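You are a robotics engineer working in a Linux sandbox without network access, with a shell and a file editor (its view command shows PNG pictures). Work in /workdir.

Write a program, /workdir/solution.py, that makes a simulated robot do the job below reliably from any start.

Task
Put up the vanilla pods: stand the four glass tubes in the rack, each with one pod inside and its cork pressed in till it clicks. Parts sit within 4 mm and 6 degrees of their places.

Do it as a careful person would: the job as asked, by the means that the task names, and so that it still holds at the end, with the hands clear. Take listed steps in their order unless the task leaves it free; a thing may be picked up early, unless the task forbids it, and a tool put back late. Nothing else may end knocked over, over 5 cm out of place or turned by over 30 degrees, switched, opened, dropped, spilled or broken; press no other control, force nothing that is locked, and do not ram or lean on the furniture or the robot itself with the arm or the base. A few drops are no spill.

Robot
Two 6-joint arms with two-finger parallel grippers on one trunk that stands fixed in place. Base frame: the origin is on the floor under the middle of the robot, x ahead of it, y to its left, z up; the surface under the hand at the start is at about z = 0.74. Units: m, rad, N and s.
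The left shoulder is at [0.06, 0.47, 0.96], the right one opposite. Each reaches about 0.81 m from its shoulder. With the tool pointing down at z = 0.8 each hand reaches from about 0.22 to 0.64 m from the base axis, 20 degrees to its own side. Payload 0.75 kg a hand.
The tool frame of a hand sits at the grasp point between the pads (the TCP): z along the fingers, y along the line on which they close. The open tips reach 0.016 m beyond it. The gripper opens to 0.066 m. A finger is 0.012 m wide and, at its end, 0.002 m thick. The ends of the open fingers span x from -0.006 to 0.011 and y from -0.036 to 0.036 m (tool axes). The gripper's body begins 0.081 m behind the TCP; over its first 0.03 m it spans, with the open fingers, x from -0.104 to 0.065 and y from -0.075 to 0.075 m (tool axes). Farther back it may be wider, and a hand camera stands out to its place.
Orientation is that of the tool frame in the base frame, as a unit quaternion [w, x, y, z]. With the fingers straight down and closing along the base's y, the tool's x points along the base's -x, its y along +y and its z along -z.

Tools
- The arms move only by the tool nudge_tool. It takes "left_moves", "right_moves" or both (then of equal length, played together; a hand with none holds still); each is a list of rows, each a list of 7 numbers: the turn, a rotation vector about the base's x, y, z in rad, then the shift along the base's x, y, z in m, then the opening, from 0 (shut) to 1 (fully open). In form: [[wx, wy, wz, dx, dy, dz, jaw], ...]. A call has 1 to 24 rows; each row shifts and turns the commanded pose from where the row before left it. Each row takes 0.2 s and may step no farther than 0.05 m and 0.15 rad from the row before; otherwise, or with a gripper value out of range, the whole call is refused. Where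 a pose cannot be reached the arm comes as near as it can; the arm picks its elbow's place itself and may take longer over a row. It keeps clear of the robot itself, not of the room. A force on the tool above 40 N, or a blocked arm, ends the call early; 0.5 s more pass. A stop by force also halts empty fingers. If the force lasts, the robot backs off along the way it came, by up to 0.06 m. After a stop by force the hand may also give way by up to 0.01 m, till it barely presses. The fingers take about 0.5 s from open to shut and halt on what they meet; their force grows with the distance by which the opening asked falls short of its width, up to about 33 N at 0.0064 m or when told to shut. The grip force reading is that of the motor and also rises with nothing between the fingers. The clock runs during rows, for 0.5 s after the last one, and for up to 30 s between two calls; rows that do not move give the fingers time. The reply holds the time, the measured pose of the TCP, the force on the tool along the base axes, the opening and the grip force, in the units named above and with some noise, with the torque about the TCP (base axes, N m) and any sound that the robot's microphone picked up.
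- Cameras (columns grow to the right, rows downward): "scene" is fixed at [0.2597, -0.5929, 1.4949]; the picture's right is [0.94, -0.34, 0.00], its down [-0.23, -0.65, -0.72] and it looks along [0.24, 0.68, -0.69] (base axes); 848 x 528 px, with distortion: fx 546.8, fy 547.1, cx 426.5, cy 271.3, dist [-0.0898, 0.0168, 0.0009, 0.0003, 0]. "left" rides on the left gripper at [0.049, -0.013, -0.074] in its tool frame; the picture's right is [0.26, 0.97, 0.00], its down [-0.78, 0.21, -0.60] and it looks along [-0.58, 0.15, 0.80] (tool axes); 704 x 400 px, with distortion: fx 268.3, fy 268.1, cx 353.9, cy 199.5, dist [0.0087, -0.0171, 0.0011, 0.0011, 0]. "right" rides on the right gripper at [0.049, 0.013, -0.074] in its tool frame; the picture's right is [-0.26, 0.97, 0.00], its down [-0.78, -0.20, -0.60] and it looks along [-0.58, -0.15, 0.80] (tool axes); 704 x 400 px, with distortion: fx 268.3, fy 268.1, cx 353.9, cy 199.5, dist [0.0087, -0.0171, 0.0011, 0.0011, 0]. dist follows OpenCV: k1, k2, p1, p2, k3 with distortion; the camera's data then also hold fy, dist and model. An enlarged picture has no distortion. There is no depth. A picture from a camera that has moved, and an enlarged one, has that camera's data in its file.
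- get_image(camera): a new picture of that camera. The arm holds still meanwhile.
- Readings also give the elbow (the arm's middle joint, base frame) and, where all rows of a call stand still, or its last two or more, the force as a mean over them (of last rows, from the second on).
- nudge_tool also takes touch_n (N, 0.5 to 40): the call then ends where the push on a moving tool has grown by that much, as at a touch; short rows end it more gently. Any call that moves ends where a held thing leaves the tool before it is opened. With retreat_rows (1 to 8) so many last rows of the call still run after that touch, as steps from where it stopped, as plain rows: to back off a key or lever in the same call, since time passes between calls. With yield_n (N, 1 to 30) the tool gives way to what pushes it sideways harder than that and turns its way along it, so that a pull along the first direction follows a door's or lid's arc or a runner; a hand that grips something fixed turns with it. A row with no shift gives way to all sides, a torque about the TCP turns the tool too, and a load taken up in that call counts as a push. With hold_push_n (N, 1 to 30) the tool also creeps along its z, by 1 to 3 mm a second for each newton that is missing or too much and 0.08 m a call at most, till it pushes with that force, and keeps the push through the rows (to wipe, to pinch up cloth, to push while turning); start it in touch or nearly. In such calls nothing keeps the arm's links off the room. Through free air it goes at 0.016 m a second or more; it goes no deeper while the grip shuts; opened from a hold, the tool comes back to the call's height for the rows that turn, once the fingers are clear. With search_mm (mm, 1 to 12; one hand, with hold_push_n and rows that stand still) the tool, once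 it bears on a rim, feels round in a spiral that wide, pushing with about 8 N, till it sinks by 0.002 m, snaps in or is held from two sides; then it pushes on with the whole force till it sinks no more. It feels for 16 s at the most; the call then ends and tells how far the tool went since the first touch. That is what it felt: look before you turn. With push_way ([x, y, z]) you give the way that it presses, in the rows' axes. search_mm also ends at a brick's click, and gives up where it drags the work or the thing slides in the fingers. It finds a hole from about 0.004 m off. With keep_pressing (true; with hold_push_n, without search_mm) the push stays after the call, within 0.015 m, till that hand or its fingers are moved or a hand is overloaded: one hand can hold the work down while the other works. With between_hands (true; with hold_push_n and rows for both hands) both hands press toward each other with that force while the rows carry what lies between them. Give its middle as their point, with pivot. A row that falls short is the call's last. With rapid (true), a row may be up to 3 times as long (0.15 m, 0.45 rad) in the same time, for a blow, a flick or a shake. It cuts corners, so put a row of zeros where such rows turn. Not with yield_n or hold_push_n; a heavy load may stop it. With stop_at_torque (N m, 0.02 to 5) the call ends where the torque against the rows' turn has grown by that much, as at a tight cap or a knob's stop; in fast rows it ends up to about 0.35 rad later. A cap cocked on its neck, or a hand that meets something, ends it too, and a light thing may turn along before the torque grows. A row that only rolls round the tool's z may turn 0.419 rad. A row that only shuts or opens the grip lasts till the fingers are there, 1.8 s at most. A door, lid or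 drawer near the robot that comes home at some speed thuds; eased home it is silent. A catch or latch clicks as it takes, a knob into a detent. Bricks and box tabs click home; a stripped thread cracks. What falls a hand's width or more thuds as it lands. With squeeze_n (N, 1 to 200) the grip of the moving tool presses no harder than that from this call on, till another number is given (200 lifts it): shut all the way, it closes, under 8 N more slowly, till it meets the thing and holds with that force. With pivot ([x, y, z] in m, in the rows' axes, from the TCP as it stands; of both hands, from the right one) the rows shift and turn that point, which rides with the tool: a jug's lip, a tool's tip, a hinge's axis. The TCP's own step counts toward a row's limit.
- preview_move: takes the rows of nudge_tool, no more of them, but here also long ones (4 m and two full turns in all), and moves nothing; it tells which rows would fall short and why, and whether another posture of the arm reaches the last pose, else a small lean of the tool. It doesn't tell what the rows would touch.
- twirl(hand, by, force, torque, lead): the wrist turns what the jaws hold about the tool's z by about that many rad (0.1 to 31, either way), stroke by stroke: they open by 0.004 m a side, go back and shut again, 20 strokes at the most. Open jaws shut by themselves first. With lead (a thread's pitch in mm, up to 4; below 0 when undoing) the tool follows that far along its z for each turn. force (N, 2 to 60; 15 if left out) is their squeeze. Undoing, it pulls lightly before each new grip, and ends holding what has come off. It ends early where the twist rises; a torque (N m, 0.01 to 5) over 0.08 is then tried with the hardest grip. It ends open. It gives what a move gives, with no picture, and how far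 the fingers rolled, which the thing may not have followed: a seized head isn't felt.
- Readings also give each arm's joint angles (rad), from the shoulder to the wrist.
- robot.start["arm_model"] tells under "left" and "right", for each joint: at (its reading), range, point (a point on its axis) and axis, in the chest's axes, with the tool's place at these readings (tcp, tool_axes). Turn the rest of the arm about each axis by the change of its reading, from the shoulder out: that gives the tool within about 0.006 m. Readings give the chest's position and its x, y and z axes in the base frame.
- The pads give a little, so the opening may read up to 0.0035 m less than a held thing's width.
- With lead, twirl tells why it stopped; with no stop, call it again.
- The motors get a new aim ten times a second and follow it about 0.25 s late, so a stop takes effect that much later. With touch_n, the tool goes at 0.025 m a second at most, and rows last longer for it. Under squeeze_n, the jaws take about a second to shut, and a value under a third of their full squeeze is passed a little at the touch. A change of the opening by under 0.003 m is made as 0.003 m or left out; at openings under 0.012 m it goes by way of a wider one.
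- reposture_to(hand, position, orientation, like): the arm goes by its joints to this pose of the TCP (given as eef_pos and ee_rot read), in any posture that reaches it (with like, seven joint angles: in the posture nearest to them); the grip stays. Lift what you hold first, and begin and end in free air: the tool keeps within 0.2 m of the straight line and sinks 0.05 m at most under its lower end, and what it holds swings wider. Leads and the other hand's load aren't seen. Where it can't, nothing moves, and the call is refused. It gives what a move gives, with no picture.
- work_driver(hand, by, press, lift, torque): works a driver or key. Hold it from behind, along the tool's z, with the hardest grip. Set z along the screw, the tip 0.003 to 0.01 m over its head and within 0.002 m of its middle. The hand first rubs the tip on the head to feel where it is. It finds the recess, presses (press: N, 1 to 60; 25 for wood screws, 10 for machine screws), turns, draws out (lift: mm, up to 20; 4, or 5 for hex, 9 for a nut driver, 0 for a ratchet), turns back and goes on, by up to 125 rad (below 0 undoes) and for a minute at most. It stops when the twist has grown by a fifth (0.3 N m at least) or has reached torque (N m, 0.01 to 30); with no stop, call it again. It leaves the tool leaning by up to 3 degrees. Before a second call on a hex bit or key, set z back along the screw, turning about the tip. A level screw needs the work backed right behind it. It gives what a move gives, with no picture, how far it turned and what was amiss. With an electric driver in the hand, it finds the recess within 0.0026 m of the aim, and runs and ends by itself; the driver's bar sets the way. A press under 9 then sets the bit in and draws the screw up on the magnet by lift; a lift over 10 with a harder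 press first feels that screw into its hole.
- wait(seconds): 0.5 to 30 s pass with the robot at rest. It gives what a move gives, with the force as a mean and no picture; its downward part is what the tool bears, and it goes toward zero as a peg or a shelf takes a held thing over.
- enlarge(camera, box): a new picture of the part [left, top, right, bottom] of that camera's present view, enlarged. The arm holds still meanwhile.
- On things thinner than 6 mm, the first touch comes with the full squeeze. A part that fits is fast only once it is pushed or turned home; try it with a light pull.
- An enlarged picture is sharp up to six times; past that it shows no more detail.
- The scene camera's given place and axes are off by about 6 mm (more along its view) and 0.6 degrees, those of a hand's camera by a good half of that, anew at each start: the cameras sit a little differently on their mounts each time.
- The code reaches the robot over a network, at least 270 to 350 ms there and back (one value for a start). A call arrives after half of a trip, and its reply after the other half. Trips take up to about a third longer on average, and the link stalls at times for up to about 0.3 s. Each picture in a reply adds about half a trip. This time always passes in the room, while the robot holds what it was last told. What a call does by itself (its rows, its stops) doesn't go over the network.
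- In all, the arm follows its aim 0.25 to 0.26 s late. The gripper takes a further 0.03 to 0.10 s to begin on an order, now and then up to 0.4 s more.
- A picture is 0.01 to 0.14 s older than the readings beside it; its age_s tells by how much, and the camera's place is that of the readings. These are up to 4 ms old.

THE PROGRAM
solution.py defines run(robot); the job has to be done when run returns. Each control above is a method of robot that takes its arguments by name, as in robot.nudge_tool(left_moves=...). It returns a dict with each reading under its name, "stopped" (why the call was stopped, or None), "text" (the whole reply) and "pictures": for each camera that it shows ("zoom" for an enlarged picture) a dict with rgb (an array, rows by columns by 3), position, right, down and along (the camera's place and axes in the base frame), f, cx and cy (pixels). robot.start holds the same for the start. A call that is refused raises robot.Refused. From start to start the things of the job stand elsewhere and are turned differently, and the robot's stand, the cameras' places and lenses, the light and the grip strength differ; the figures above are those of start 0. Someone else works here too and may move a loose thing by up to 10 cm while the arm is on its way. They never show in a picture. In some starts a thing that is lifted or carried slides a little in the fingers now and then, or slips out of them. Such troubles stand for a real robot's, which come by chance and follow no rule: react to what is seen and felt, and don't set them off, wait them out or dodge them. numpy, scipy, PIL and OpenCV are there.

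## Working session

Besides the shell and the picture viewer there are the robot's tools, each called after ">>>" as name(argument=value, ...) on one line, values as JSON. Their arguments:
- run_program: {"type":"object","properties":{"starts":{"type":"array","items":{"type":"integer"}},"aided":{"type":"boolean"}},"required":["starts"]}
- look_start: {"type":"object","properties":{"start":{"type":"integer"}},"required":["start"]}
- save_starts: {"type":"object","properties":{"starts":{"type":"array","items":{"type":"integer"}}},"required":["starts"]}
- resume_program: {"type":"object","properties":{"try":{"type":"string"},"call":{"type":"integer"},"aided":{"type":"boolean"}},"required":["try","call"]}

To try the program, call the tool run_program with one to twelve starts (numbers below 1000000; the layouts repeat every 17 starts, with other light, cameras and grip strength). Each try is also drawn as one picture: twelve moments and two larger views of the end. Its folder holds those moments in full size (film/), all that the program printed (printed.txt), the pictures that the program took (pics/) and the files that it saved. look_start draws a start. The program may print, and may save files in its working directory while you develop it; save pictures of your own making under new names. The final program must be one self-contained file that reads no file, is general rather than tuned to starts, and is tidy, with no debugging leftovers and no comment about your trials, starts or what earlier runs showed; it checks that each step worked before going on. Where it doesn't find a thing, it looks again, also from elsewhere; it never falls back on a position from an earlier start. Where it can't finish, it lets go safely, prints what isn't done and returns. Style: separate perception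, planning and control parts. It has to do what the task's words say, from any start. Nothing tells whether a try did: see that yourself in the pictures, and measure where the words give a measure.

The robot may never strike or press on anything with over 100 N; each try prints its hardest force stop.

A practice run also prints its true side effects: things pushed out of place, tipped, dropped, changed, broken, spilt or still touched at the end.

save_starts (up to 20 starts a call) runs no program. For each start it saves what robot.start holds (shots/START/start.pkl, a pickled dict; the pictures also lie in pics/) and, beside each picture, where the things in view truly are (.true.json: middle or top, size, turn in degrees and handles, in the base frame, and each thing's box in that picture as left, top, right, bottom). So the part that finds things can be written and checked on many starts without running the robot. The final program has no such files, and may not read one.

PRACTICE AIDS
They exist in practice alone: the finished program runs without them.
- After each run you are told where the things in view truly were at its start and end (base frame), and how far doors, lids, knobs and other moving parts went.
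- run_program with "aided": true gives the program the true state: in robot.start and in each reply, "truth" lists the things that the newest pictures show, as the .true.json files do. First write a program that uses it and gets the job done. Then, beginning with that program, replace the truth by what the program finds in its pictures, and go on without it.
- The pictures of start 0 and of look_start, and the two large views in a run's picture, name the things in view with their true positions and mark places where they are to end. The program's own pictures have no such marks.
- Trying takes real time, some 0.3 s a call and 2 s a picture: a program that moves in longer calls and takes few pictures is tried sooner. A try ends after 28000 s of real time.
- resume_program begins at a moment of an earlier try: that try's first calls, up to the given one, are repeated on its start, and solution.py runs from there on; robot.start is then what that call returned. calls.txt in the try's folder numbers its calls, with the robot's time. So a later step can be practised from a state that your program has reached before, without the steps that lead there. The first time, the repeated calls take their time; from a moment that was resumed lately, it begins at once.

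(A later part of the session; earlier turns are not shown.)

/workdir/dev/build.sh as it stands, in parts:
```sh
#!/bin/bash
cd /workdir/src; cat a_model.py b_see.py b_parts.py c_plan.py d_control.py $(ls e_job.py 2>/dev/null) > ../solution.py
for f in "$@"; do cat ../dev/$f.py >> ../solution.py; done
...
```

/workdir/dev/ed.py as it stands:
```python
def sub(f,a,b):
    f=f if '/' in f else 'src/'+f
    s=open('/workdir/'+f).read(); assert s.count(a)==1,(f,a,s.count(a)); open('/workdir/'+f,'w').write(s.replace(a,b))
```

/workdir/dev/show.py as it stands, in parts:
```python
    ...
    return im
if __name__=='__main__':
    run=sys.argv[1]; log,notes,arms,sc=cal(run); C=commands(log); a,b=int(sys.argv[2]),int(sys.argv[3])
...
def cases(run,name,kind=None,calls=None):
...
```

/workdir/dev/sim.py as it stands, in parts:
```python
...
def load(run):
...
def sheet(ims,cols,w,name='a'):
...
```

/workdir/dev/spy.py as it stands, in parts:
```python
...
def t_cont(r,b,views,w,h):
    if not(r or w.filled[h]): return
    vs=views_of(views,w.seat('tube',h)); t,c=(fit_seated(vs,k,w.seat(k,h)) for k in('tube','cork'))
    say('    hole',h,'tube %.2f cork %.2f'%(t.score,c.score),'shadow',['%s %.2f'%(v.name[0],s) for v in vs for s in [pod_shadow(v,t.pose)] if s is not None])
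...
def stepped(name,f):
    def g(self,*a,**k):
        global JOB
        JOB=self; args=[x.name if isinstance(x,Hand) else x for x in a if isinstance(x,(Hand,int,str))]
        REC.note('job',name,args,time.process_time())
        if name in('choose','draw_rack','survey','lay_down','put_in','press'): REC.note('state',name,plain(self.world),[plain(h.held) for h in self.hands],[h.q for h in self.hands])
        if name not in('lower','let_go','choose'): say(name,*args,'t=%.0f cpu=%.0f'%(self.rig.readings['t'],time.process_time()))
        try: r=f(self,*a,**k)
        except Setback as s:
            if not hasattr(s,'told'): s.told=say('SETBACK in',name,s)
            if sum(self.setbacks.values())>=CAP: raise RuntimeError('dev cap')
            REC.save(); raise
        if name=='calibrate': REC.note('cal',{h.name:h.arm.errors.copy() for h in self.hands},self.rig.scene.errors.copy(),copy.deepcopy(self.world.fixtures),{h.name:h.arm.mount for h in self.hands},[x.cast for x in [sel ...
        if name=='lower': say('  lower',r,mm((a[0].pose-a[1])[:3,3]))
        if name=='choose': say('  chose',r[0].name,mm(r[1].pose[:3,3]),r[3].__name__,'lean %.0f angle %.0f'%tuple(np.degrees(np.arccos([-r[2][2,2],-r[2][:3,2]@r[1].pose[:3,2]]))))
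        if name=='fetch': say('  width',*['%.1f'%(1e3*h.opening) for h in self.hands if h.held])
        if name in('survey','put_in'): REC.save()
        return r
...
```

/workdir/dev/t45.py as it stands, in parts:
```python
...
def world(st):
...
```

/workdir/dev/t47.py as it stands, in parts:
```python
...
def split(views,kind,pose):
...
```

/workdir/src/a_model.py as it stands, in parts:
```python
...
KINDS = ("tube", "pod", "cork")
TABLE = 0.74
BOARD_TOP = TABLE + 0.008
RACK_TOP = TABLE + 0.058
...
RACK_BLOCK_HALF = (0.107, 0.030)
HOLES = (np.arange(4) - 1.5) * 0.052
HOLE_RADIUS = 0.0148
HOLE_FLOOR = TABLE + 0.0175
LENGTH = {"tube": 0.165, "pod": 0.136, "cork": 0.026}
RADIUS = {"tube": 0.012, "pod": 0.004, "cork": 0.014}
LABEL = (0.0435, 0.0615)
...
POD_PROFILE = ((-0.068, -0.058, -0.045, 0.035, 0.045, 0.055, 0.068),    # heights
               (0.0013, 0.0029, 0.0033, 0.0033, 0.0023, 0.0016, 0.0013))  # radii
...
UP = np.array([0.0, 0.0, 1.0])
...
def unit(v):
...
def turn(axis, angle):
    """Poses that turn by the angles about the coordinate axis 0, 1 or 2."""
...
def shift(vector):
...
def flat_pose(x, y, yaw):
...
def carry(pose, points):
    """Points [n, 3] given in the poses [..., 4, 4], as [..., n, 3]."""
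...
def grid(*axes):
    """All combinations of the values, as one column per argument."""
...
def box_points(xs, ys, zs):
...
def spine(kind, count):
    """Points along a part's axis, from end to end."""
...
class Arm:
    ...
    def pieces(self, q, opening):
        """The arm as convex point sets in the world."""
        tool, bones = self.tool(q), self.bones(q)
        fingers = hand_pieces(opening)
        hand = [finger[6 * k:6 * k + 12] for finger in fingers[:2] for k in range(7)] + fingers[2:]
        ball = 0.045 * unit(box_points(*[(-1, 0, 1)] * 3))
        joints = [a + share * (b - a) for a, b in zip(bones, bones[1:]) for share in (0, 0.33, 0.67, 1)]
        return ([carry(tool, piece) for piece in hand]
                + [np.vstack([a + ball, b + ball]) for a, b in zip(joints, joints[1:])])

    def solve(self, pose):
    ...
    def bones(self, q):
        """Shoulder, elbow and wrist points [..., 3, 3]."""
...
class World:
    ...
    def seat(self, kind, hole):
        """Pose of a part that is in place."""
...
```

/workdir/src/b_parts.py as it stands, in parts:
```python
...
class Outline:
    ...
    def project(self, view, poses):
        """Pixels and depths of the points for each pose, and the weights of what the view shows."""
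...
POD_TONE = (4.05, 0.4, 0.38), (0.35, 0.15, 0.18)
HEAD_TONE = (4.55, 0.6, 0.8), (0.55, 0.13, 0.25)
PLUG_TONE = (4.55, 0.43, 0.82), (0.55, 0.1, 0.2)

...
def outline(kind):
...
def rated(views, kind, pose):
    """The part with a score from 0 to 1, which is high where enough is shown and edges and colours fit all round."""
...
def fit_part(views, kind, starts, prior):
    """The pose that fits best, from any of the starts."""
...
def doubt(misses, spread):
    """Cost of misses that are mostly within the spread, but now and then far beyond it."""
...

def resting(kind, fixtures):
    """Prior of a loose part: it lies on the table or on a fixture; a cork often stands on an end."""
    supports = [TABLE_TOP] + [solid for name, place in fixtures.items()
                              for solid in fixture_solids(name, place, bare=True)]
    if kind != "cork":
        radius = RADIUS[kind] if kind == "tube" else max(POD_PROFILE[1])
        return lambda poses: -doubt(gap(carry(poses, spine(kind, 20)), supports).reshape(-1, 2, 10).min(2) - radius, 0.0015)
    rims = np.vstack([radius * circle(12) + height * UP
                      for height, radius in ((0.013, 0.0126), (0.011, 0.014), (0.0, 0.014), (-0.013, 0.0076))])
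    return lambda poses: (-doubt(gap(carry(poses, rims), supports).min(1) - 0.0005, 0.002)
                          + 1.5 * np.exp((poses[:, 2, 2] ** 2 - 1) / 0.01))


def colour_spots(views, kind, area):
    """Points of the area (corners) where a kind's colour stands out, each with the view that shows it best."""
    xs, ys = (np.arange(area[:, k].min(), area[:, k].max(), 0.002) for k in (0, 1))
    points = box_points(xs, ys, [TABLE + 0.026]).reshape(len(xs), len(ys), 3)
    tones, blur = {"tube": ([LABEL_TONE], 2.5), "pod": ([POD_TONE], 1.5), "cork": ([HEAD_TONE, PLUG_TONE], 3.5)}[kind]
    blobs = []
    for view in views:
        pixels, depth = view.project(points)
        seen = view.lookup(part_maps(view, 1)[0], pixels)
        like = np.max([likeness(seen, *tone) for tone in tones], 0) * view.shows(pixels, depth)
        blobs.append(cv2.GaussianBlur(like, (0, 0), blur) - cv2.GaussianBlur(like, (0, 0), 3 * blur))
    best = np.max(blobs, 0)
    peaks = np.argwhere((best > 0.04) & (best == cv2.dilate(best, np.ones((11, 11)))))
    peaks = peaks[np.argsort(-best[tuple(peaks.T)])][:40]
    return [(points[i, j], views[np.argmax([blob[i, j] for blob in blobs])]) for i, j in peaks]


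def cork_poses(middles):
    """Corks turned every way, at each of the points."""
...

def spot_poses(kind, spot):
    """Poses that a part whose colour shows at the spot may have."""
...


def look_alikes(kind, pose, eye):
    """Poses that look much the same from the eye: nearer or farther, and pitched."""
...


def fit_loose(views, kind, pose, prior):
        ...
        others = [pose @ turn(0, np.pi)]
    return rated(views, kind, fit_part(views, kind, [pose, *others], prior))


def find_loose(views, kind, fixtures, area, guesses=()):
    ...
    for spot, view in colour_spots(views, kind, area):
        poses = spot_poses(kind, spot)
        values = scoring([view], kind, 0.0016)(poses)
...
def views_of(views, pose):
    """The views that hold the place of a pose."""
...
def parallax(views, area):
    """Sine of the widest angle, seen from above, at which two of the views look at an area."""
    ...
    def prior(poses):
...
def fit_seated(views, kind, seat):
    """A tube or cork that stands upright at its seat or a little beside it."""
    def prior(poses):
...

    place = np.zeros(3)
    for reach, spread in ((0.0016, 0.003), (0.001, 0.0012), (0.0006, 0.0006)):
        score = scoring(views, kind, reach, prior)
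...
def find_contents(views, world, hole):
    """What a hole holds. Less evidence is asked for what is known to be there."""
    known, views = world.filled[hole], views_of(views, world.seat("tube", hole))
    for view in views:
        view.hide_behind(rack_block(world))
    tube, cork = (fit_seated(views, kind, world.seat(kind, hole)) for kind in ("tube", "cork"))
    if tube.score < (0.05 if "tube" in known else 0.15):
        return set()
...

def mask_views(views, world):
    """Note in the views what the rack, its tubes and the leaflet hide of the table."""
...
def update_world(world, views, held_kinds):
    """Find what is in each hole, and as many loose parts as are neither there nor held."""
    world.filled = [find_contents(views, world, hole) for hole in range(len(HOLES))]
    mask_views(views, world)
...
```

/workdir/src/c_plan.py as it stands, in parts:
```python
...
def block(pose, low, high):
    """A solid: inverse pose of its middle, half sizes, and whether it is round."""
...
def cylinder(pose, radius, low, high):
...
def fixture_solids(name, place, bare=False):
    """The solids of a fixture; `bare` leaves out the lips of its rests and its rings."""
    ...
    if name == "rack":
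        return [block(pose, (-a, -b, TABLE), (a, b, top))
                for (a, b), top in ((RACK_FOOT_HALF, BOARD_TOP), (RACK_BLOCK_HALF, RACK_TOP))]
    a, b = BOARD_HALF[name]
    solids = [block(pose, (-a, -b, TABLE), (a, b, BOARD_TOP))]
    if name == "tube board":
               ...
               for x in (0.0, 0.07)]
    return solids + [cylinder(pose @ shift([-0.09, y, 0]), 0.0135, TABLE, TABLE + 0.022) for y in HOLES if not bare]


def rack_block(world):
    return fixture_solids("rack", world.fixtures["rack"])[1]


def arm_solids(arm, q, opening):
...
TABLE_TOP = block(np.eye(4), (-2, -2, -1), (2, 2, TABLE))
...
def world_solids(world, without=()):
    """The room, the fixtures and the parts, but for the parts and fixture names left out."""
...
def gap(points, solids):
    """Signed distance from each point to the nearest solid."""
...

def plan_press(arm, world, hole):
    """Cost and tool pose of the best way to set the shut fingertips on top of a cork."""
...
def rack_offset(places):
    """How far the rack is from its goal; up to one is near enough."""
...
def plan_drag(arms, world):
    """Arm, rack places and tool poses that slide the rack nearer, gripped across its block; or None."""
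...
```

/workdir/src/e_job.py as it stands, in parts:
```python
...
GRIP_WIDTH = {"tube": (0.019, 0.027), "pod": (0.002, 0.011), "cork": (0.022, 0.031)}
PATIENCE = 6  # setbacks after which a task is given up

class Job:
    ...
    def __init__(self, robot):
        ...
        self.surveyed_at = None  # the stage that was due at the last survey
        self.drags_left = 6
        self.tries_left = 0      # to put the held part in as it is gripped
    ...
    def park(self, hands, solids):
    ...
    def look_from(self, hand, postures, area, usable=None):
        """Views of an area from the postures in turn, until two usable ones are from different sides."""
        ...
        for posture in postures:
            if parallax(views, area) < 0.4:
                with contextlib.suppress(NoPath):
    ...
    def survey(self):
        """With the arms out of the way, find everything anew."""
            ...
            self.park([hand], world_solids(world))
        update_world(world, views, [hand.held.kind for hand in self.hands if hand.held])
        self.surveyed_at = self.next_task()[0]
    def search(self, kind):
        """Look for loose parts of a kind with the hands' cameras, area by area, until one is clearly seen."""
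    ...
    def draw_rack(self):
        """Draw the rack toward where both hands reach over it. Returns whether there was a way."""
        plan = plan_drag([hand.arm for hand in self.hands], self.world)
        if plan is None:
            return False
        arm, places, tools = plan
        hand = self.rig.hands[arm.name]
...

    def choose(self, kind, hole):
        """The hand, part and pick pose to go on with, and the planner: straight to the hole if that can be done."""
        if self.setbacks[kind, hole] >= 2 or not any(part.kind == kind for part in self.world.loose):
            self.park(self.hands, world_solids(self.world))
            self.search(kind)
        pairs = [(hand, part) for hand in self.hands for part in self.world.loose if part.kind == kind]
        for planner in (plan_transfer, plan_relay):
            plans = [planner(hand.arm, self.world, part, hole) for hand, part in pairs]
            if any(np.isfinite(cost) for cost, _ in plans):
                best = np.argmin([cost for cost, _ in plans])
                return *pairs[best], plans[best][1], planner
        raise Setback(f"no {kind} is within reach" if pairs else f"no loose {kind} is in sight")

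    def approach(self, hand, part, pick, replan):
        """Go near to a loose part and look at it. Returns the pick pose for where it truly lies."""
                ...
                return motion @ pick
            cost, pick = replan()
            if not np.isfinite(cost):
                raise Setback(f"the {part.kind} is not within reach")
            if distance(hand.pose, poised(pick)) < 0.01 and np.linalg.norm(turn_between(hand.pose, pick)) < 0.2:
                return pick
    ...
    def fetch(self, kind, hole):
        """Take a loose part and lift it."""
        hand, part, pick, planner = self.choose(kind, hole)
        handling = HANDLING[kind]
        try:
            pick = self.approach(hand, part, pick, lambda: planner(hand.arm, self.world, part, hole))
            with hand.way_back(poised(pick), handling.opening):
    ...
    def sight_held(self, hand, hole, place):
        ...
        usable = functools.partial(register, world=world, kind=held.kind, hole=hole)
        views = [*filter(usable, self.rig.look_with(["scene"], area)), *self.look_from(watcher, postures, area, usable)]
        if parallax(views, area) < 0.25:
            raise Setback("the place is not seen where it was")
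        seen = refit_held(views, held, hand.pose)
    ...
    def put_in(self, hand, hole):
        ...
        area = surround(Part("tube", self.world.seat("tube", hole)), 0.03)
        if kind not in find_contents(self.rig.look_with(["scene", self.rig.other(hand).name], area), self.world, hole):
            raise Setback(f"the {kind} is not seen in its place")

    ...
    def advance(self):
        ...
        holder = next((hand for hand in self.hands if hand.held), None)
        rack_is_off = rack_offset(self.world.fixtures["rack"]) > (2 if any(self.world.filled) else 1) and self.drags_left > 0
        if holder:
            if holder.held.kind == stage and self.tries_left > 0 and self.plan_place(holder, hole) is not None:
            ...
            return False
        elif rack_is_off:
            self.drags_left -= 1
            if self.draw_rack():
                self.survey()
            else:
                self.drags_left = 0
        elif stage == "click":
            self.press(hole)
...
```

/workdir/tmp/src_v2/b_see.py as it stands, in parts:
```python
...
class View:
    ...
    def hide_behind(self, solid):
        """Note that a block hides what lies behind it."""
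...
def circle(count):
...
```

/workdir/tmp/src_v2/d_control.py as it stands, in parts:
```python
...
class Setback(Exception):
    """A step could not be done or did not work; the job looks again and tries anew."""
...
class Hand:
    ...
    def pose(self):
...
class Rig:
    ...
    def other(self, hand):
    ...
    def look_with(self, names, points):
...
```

View /workdir/tmp/a.png

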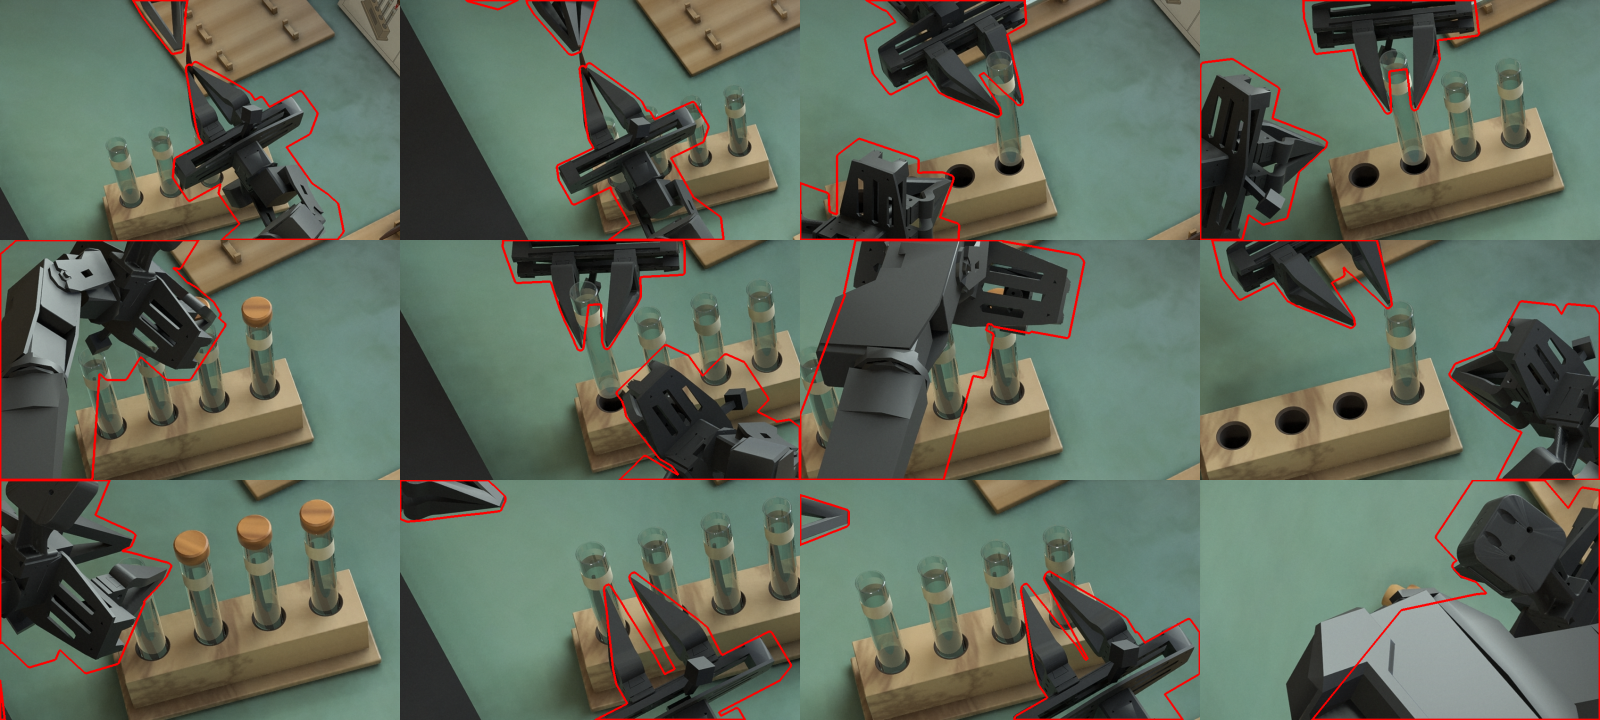

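```bash
cd /workdir/dev; python - <<'E'
from show import *
for run in ('018_start11','018_start5'):
    log,notes=load(run); T={}
    for l in log[-16:]:
        for t in l[2].get('truth') or []: T[t['name'],tuple(t['centre'])]=t
    for k in sorted(T): 
        if 'board' not in k[0]: print({a:b for a,b in T[k].items() if a not in('box','boxes')})
E
ls ../runs/018_start11 ../runs/018_start11/film | head -40
```

```text
{'name': 'cork', 'centre': [0.312, 0.043, 0.924], 'size': [0.028, 0.028, 0.026], 'yaw': 158.0, 'tilt': 0, 'foot_top_z': [0.911, 0.937]}
{'name': 'cork', 'centre': [0.361, 0.03, 0.924], 'size': [0.028, 0.028, 0.026], 'yaw': 120.0, 'tilt': 0, 'foot_top_z': [0.911, 0.937]}
{'name': 'cork', 'centre': [0.412, 0.018, 0.924], 'size': [0.028, 0.028, 0.026], 'yaw': -35.0, 'tilt': 0, 'foot_top_z': [0.911, 0.937]}
{'name': 'cork', 'centre': [0.463, 0.005, 0.924], 'size': [0.028, 0.028, 0.026], 'yaw': 151.0, 'tilt': 0, 'foot_top_z': [0.911, 0.937]}
{'name': 'glass tube', 'centre': [0.312, 0.043, 0.84], 'size': [0.024, 0.024, 0.165], 'yaw': -5.0, 'tilt': 0, 'foot_top_z': [0.758, 0.923]}
{'name': 'glass tube', 'centre': [0.361, 0.03, 0.84], 'size': [0.024, 0.024, 0.165], 'yaw': -13.0, 'tilt': 0, 'foot_top_z': [0.758, 0.923]}
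{'name': 'glass tube', 'centre': [0.412, 0.018, 0.84], 'size': [0.024, 0.024, 0.165], 'yaw': -2.0, 'tilt': 0, 'foot_top_z': [0.758, 0.923]}
{'name': 'glass tube', 'centre': [0.463, 0.005, 0.84], 'size': [0.024, 0.024, 0.165], 'yaw': -7.0, 'tilt': 0, 'foot_top_z': [0.758, 0.923]}
{'name': 'tube rack', 'centre': [0.387, 0.024, 0.769], 'size': [0.23, 0.09, 0.058], 'yaw': 166.0, 'tilt': 0, 'foot_top_z': [0.74, 0.798]}
{'name': 'whole vanilla pod', 'centre': [0.308, 0.042, 0.83], 'size': [0.009, 0.005, 0.136], 'yaw': 174.0, 'tilt': 3, 'foot_top_z': [0.762, 0.898]}
{'name': 'whole vanilla pod', 'centre': [0.358, 0.033, 0.83], 'size': [0.009, 0.005, 0.136], 'yaw': 146.0, 'tilt': 3, 'foot_top_z': [0.762, 0.898]}
{'name': 'whole vanilla pod', 'centre': [0.409, 0.016, 0.83], 'size': [0.009, 0.005, 0.136], 'yaw': 178.0, 'tilt': 4, 'foot_top_z': [0.762, 0.898]}
{'name': 'whole vanilla pod', 'centre': [0.46, 0.003, 0.83], 'size': [0.009, 0.005, 0.136], 'yaw': 176.0, 'tilt': 5, 'foot_top_z': [0.761, 0.898]}
{'name': 'cork', 'centre': [0.312, 0.039, 0.924], 'size': [0.028, 0.028, 0.026], 'yaw': 161.0, 'tilt': 0, 'foot_top_z': [0.911, 0.937]}
{'name': 'cork', 'centre': [0.364, 0.032, 0.924], 'size': [0.028, 0.028, 0.026], 'yaw': -3.0, 'tilt': 0, 'foot_top_z': [0.911, 0.937]}
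{'name': 'cork', 'centre': [0.415, 0.027, 0.924], 'size': [0.028, 0.028, 0.026], 'yaw': 29.0, 'tilt': 0, 'foot_top_z': [0.911, 0.937]}
{'name': 'cork', 'centre': [0.467, 0.021, 0.924], 'size': [0.028, 0.028, 0.026], 'yaw': -163.0, 'tilt': 0, 'foot_top_z': [0.911, 0.937]}
{'name': 'glass tube', 'centre': [0.312, 0.039, 0.84], 'size': [0.024, 0.024, 0.165], 'yaw': -4.0, 'tilt': 0, 'foot_top_z': [0.758, 0.923]}
{'name': 'glass tube', 'centre': [0.364, 0.032, 0.84], 'size': [0.024, 0.024, 0.165], 'yaw': 0.0, 'tilt': 0, 'foot_top_z': [0.758, 0.923]}
{'name': 'glass tube', 'centre': [0.415, 0.027, 0.84], 'size': [0.024, 0.024, 0.165], 'yaw': 2.0, 'tilt': 0, 'foot_top_z': [0.758, 0.923]}
{'name': 'glass tube', 'centre': [0.467, 0.021, 0.84], 'size': [0.024, 0.024, 0.165], 'yaw': -4.0, 'tilt': 0, 'foot_top_z': [0.758, 0.923]}
{'name': 'tube rack', 'centre': [0.39, 0.03, 0.769], 'size': [0.23, 0.09, 0.058], 'yaw': 173.0, 'tilt': 0, 'foot_top_z': [0.74, 0.798]}
{'name': 'vanilla leaflet', 'centre': [0.829, 0.062, 0.873], 'size': [0.42, 0.193, 0.265], 'yaw': -90.0, 'tilt': 0, 'foot_top_z': [0.74, 1.005]}
{'name': 'whole vanilla pod', 'centre': [0.309, 0.041, 0.83], 'size': [0.009, 0.005, 0.136], 'yaw': 153.0, 'tilt': 3, 'foot_top_z': [0.762, 0.898]}
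{'name': 'whole vanilla pod', 'centre': [0.36, 0.031, 0.83], 'size': [0.009, 0.005, 0.136], 'yaw': 173.0, 'tilt': 3, 'foot_top_z': [0.762, 0.898]}
{'name': 'whole vanilla pod', 'centre': [0.41, 0.028, 0.83], 'size': [0.009, 0.005, 0.136], 'yaw': 170.0, 'tilt': 2, 'foot_top_z': [0.762, 0.898]}
{'name': 'whole vanilla pod', 'centre': [0.463, 0.021, 0.83], 'size': [0.009, 0.005, 0.136], 'yaw': 175.0, 'tilt': 4, 'foot_top_z': [0.762, 0.898]}
../runs/018_start11:
calls.txt
film
film.png
log.pkl
pics
printed.txt
solution.py
spy.txt

../runs/018_start11/film:
00_0s.png
01_59s.png
02_101s.png
03_207s.png
04_311s.png
05_493s.png
06_686s.png
07_997s.png
08_1170s.png
09_1443s.png
10_1705s.png
11_2072s.png
```

View /workdir/runs/018_start5/film.png

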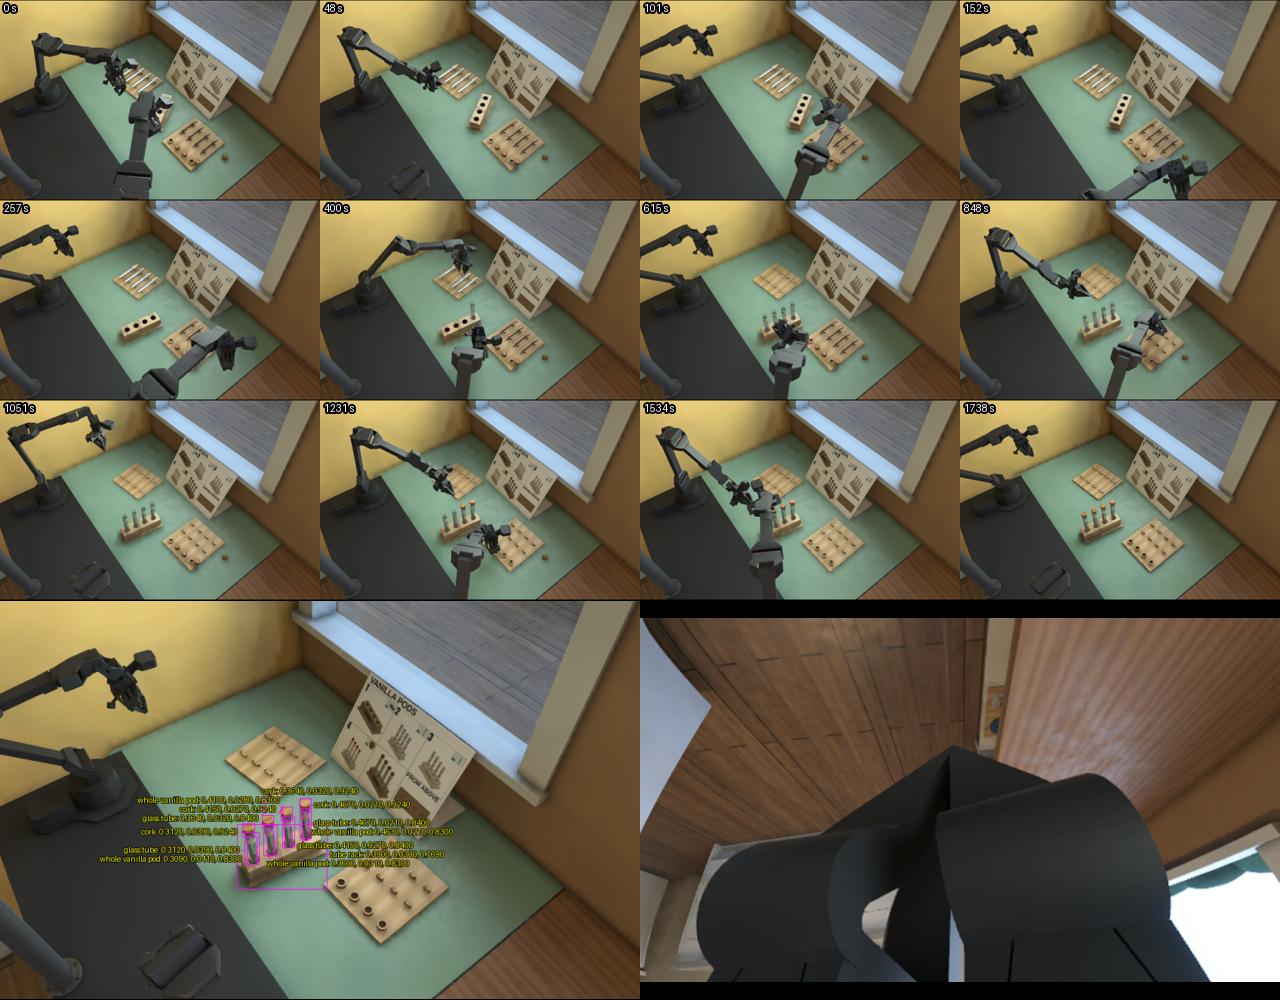

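```bash
cd /workdir/dev; python - <<'E'
from ed import sub
# elbow housing
sub('a_model.py','''        ball = 0.045 * unit(box_points(*[(-1, 0, 1)] * 3))
        joints = [a + share * (b - a) for a, b in zip(bones, bones[1:]) for share in (0, 0.33, 0.67, 1)]
        return ([carry(tool, piece) for piece in hand]
                + [np.vstack([a + ball, b + ball]) for a, b in zip(joints, joints[1:])])
''','''        joints = [a + share * (b - a) for a, b in zip(bones, bones[1:]) for share in (0, 0.33, 0.67)] + [bones[-1]]
        radii = (0.045, 0.05, 0.062, 0.07, 0.045, 0.045, 0.045)
        balls = [joint + radius * unit(box_points(*[(-1, 0, 1)] * 3)) for joint, radius in zip(joints, radii)]
        return [carry(tool, piece) for piece in hand] + [np.vstack(pair) for pair in zip(balls, balls[1:])]
''')
sub('a_model.py','''HOLE_RADIUS = 0.0148
''','''RINGS = np.column_stack([np.full(4, -0.09), HOLES, np.zeros(4)])  # on the pod board, for the corks
HOLE_RADIUS = 0.0148
''')
sub('c_plan.py','''        return [block(pose, (-a, -b, TABLE), (a, b, top))''','''        return [block(pose, (-a, -b, 0), (a, b, top))''')
sub('c_plan.py','''solids = [block(pose, (-a, -b, TABLE), (a, b, BOARD_TOP))]''','''solids = [block(pose, (-a, -b, 0), (a, b, BOARD_TOP))]''')
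sub('c_plan.py','''[cylinder(pose @ shift([-0.09, y, 0]), 0.0135, TABLE, TABLE + 0.022) for y in HOLES if not bare]''','''[cylinder(pose @ shift(ring), 0.0135, TABLE, TABLE + 0.022) for ring in RINGS if not bare]''')
sub('c_plan.py','''def rack_block(world):
    return fixture_solids("rack", world.fixtures["rack"])[1]
''','''def rack_block(world):
    a, b = RACK_BLOCK_HALF
    return block(flat_pose(*world.fixtures["rack"]), (-a, -b, TABLE), (a, b, RACK_TOP))
''')
sub('b_parts.py','HEAD_TONE = (4.55, 0.6, 0.8), (0.55, 0.13, 0.25)\nPLUG_TONE = (4.55, 0.43, 0.82), (0.55, 0.1, 0.2)','HEAD_TONE = (4.5, 0.56, 0.82), (0.55, 0.16, 0.25)\nPLUG_TONE = (4.55, 0.45, 0.84), (0.6, 0.13, 0.2)')
s=open('/workdir/src/b_parts.py').read(); a=s.index('def resting'); b=s.index('def colour_spots')
sub('b_parts.py',s[a:b],'''def resting(kind, fixtures):
    """Prior of a loose part: it rests on the table or on a fixture, lying or on an end."""
    supports = [TABLE_TOP] + [solid for name, place in fixtures.items()
                              for solid in fixture_solids(name, place, bare=True)]
    rings = carry(flat_pose(*fixtures["pod board"]), RINGS)
    rims = np.vstack([radius * circle(12) + height * UP
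                      for height, radius in ((0.013, 0.0126), (0.011, 0.014), (0.0, 0.014), (-0.013, 0.0076))])

    def cork(poses):
        off_ring = np.linalg.norm(poses[:, None, :2, 3] - rings[:, :2], axis=-1).min(1)
        in_its_wall = np.clip(np.minimum(off_ring - 0.003, 0.02 - off_ring) / 0.003, 0, 1)
        on_end = np.exp((poses[:, 2, 2] ** 2 - 1) / 0.01)
        return 1.5 * on_end - 5 * in_its_wall - doubt(gap(carry(poses, rims), supports).min(1) - 0.0005, 0.002)

    def rod(poses):
        gaps = gap(carry(poses, spine(kind, 20)), supports)
        lying = doubt(gaps.reshape(-1, 2, 10).min(2) - (RADIUS[kind] if kind == "tube" else max(POD_PROFILE[1])), 0.0015)
        standing = doubt(np.column_stack([gaps.min(1), 0.1 * poses[:, :2, 2]]), 0.0015)
        return -np.minimum(lying, standing if kind == "tube" else np.inf)

    return cork if kind == "cork" else rod


''')
s=open('/workdir/src/b_parts.py').read(); a=s.index('def spot_poses'); b=s.index('def look_alikes')
sub('b_parts.py',s[a:b],'''def spot_poses(kind, spot, eye):
    """Poses that a part may have whose colour shows to the eye at the spot."""
    around = np.arange(-0.008, 0.009, 0.004)
    if kind == "cork":
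        return cork_poses(spot + box_points(around, around, [-0.006]))
    near = np.array([-0.0035, 0.0, 0.0035])
    heights, asides = (np.mean(LABEL) + near, near) if kind == "tube" else (np.arange(-0.05, 0.051, 0.01), [0.0])
    heading, height, aside = grid(np.radians(np.arange(0, 360, 4)), heights, asides)
    lying = shift(spot) @ turn(2, heading) @ turn(1, np.pi / 2) @ shift(np.column_stack([0 * aside, aside, -height]))
    if kind == "pod":
        return lying
    label = spot + (eye - spot) * (TABLE + LENGTH[kind] / 2 + np.mean(LABEL) - spot[2]) / (eye[2] - spot[2])
    return np.vstack([lying, shift(label + box_points(1.5 * around, 1.5 * around, [-np.mean(LABEL)]))])


''')
sub('b_parts.py','poses = spot_poses(kind, spot)','poses = spot_poses(kind, spot, view.pose[:3, 3])')
sub('b_parts.py','''    return rated(views, kind, fit_part(views, kind, [pose, *others], prior))
''','''    part = rated(views, kind, fit_part(views, kind, [pose, *others], prior))
    if kind == "cork" and prior(part.pose[None])[0] < -2.5:
        part.score *= 0.65
    return part
''')
sub('b_parts.py','''    known, views = world.filled[hole], views_of(views, world.seat("tube", hole))
    for view in views:
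        view.hide_behind(rack_block(world))
    tube, cork = (fit_seated(views, kind, world.seat(kind, hole)) for kind in ("tube", "cork"))
''','''    known = world.filled[hole]
    tube, cork = (fit_seated(views, kind, world.seat(kind, hole)) for kind in ("tube", "cork"))
''')
sub('b_parts.py','''    place = np.zeros(3)
    for reach, spread in ((0.0016''','''    place, views = np.zeros(3), views_of(views, seat @ shift(np.mean(LABEL) * (kind == "tube") * UP))
    for reach, spread in ((0.0016''')
sub('b_parts.py','''    world.filled = [find_contents''','''    hide_behind_rack(views, world)
    world.filled = [find_contents''')
sub('b_parts.py','''def mask_views(views, world):''','''def hide_behind_rack(views, world):
    for view in views:
        view.hide_behind(rack_block(world))
    return views


def mask_views(views, world):''')
sub('e_job.py','''        if kind not in find_contents(self.rig.look_with(["scene", self.rig.other(hand).name], area), self.world, hole):
''','''        views = hide_behind_rack(self.rig.look_with(["scene", self.rig.other(hand).name], area), self.world)
        if kind not in find_contents(views, self.world, hole):
''')
sub('e_job.py','''        views = [*filter(usable, self.rig.look_with(["scene"], area)), *self.look_from(watcher, postures, area, usable)]
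        if parallax(views, area) < 0.25:
''','''        views = self.look_from(watcher, postures, area, usable)
        overview = list(filter(usable, self.rig.look_with(["scene"], area)))
        views += overview
        if parallax(views, area) < PARALLAX:
''')
sub('e_job.py','''        overview = list(filter(usable, self.rig.look_with(["scene"], area)))
        views += overview
''','''        views += filter(usable, self.rig.look_with(["scene"], area))
''')
sub('e_job.py','if parallax(views, area) < 0.4:','if parallax(views, area) < PARALLAX:')
sub('e_job.py','''PATIENCE = 6 ''','''PARALLAX = 0.35  # the least at which views tell a place well
PATIENCE = 6 ''')
# drags
sub('e_job.py','''        plan = plan_drag([hand.arm for hand in self.hands], self.world)
        if plan is None:
            return False
''','''        plan = plan_drag([hand.arm for hand in self.hands], self.world) if self.drags_left else None
        if plan is None:
            return False
        self.drags_left -= 1
''')
sub('e_job.py','''        rack_is_off = rack_offset(self.world.fixtures["rack"]) > (2 if any(self.world.filled) else 1) and self.drags_left > 0
''','''        slack = 2 if any(self.world.filled) and self.setbacks[stage, hole] < 3 else 1
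''')
sub('e_job.py','''        elif rack_is_off:
            self.drags_left -= 1
            if self.draw_rack():
                self.survey()
            else:
                self.drags_left = 0
''','''        elif rack_offset(self.world.fixtures["rack"]) > slack and self.draw_rack():
            self.survey()
''')
sub('e_job.py','self.drags_left = 6','self.drags_left = 8')
# planners
s=open('/workdir/src/e_job.py').read(); a=s.index('    def choose'); b=s.index('    def approach')
sub('e_job.py',s[a:b],'''    def choose(self, kind, hole):
        """The hand, the part and the pick pose to go on with."""
        if self.setbacks[kind, hole] >= 2 or not any(part.kind == kind for part in self.world.loose):
            self.park(self.hands, world_solids(self.world))
            self.search(kind)
        parts = [part for part in self.world.loose if part.kind == kind]
        plan = plan_pick([hand.arm for hand in self.hands], self.world, parts, hole)
        if plan is None:
            raise Setback(f"no {kind} is within reach" if parts else f"no loose {kind} is in sight")
        arm, part, pick = plan
        return self.rig.hands[arm.name], part, pick

''')
sub('e_job.py','def approach(self, hand, part, pick, replan):','def approach(self, hand, part, pick, hole):')
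sub('e_job.py','''            cost, pick = replan()
            if not np.isfinite(cost):
                raise Setback(f"the {part.kind} is not within reach")
''','''            plan = plan_pick([hand.arm], self.world, [part], hole)
            if plan is None:
                raise Setback(f"the {part.kind} is not within reach")
            pick = plan[2]
''')
sub('e_job.py','hand, part, pick, planner = self.choose','hand, part, pick = self.choose')
sub('e_job.py','pick, lambda: planner(hand.arm, self.world, part, hole))','pick, hole)')
sub('c_plan.py','''def plan_press(''','''def plan_pick(arms, world, parts, hole):
    """The best arm, part and pick pose, or None; a part that can go straight to the hole comes first."""
    pairs = list(itertools.product(arms, parts))
    for planner in (plan_transfer, plan_relay):
        plans = [planner(arm, world, part, hole) for arm, part in pairs]
        if any(np.isfinite(cost) for cost, _ in plans):
            best = np.argmin([cost for cost, _ in plans])
            return *pairs[best], plans[best][1]
    return None


def plan_press(''')
sub('dev/spy.py',"r[3].__name__,","")
sub('dev/spy.py',"vs=views_of(views,w.seat('tube',h));","vs=views;")
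E
cat > t48.py <<'E'
from show import *
KN={'glass tube':'tube','whole vanilla pod':'pod','cork':'cork'}
def report(run,c,a):
    w,vs,held=a; t0=time.time(); update_world(w,vs,held); log,notes=load(run); G=[n[2] for n in notes if n[1]=='G'][0]
    T=[(KN[t['name']],carry(G,np.array([t['centre']]))[0],t['tilt']) for v in vs for t in v.truth or [] if t['name'] in KN]
    out=''
    for p in w.loose:
        e=min([t for t in T if t[0]==p.kind],key=lambda t:np.linalg.norm(t[1]-p.pose[:3,3])); d=np.linalg.norm(e[1]-p.pose[:3,3])*1e3; dt=abs(np.degrees(np.arccos(np.clip(p.pose[2,2],-1,1)))-e[2])
        out+=' %s%.2f'%(p.kind[0],p.score)+('(%.0fmm %.0f°)'%(d,dt) if d>4 or dt>12 else '')
    print(run[4:],c,'|'.join(''.join(s[0] for s in KINDS if s in f) for f in w.filled),out,'%.0fs'%(time.time()-t0),flush=True)
for spec in sys.argv[1:]:
    run,calls=spec.split(':')
    for c,a,r in cases(run,'update_world',calls=list(map(int,calls.split(',')))): report(run,c,a)
E
export OMP_NUM_THREADS=1 OPENBLAS_NUM_THREADS=1; (python t48.py 018_start14:70,135,260,357,381,476 018_start5:408,531 > ../tmp/o1 2>&1 & python t48.py 018_start11:359,581,675,793 017_start0:$(grep world ../runs/017_start0/spy.txt | head -4 | cut -d' ' -f1 | paste -sd,) 017_start12:$(grep world ../runs/017_start12/spy.txt | head -3 | cut -d' ' -f1 | paste -sd,) > ../tmp/o2 2>&1; wait); cat ../tmp/o1 ../tmp/o2
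```

```text
start14 70 |||  t0.51 t0.49 t0.49(7mm 5°) t0.47 p0.80 p0.80 p0.76 p0.68 c0.43 c0.24(85mm 115°) c0.23(271mm 45°) 21s
start14 135 |||  t0.51 t0.49 t0.47 t0.46(4mm 4°) p0.82 p0.79 p0.76 p0.75 c0.46 c0.41(5mm 0°) 20s
start14 260 |||  t0.47 t0.39 t0.36 p0.79 p0.76 p0.75 p0.55 c0.44 c0.40 c0.23(36mm 16°) 35s
start14 357 ||t|t  t0.41 p0.80 p0.76 p0.74 p0.56 c0.55 c0.44 c0.41 c0.41(31mm 156°) 32s
start14 381 ||t|t  t0.55 t0.37 p0.80 p0.66 p0.65 p0.58 c0.51 c0.43 c0.41 c0.24(37mm 7°) 41s
start14 476 |t|t|t  t0.39(15mm 1°) p0.81 p0.79 p0.66 p0.64 c0.53 c0.42 c0.41 c0.24(38mm 8°) 45s
start5 408 tp|tp|tp|tp  c0.57 c0.53 c0.53 c0.49(7mm 179°) 33s
start5 531 tp|tpc|tpc|tpc  c0.43 30s
start11 359 t|t|tp|tp  p0.57 p0.55 c0.60 c0.56 c0.49 c0.44 25s
start11 581 tp|tp|tpc|tpc  c0.59 c0.43 19s
start11 675 tp|tpc|tpc|tpc  c0.37 23s
start11 793 tpc|tpc|tpc|tpc  8s
start0 69 |||  t0.52 t0.50 t0.48 t0.39(257mm 2°) p0.83 p0.78 p0.77 p0.76 c0.69 c0.55 c0.53 c0.50 26s
start0 109 |||  t0.52 t0.49 t0.47 t0.44 p0.83 p0.77 p0.77 p0.76 c0.69 c0.57 c0.53 c0.50 31s
start0 271 t|t|t|t  p0.77 p0.76 p0.75 p0.75 c0.63 c0.57 c0.53 c0.43 42s
start0 396 t|t|tp|tp  p0.70 c0.60 c0.57 c0.54 c0.49 36s
start12 68 |||  t0.62 t0.59 t0.58 t0.37(144mm 1°) p0.75 p0.74 p0.74 p0.65(40mm 26°) c0.67 c0.65 c0.65 c0.27(11mm 30°) 35s
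start12 104 |||t  t0.61 t0.59 t0.59 p0.75 p0.74 p0.73 p0.73 c0.67 c0.66 c0.64 c0.36(4mm 70°) 33s
start12 259 t|t|t|t  p0.73 p0.69(5mm 1°) p0.68 p0.63 c0.66 c0.66 c0.55 c0.33(4mm 71°) 35s
```

```bash
cd /workdir/dev; cat > t49.py <<'E'
from show import *
ims=[]
def overlay(v,w):
    im=v.rgb.copy()
    for p in w.loose:
        px,d,s=outline(p.kind).project(v,p.pose[None])
        for q in px[0][::2]: cv2.circle(im,tuple(np.clip(q,-9999,9999).astype(int)),1,(255,0,0),-1)
        cv2.putText(im,'%.2f'%p.score,tuple(np.clip(px[0].mean(0),-9999,9999).astype(int)+[12,0]),0,.6,(255,255,0),2)
    return im
if __name__=='__main__':
  for run,c,ks in (('018_start14',70,(3,2)),('018_start14',357,(3,)),('017_start0',69,(1,)),('017_start12',68,(1,3))):
    for c,a,r in cases(run,'update_world',calls=[c]):
        w,vs,h=a; update_world(w,vs,h); ims+=[overlay(vs[k],w) for k in ks]; print(vs[0].rgb.shape)
  sheet(ims,2,800)
E
python t49.py
```

```text
(527, 848, 3)
(527, 848, 3)
(527, 848, 3)
(527, 848, 3)
```

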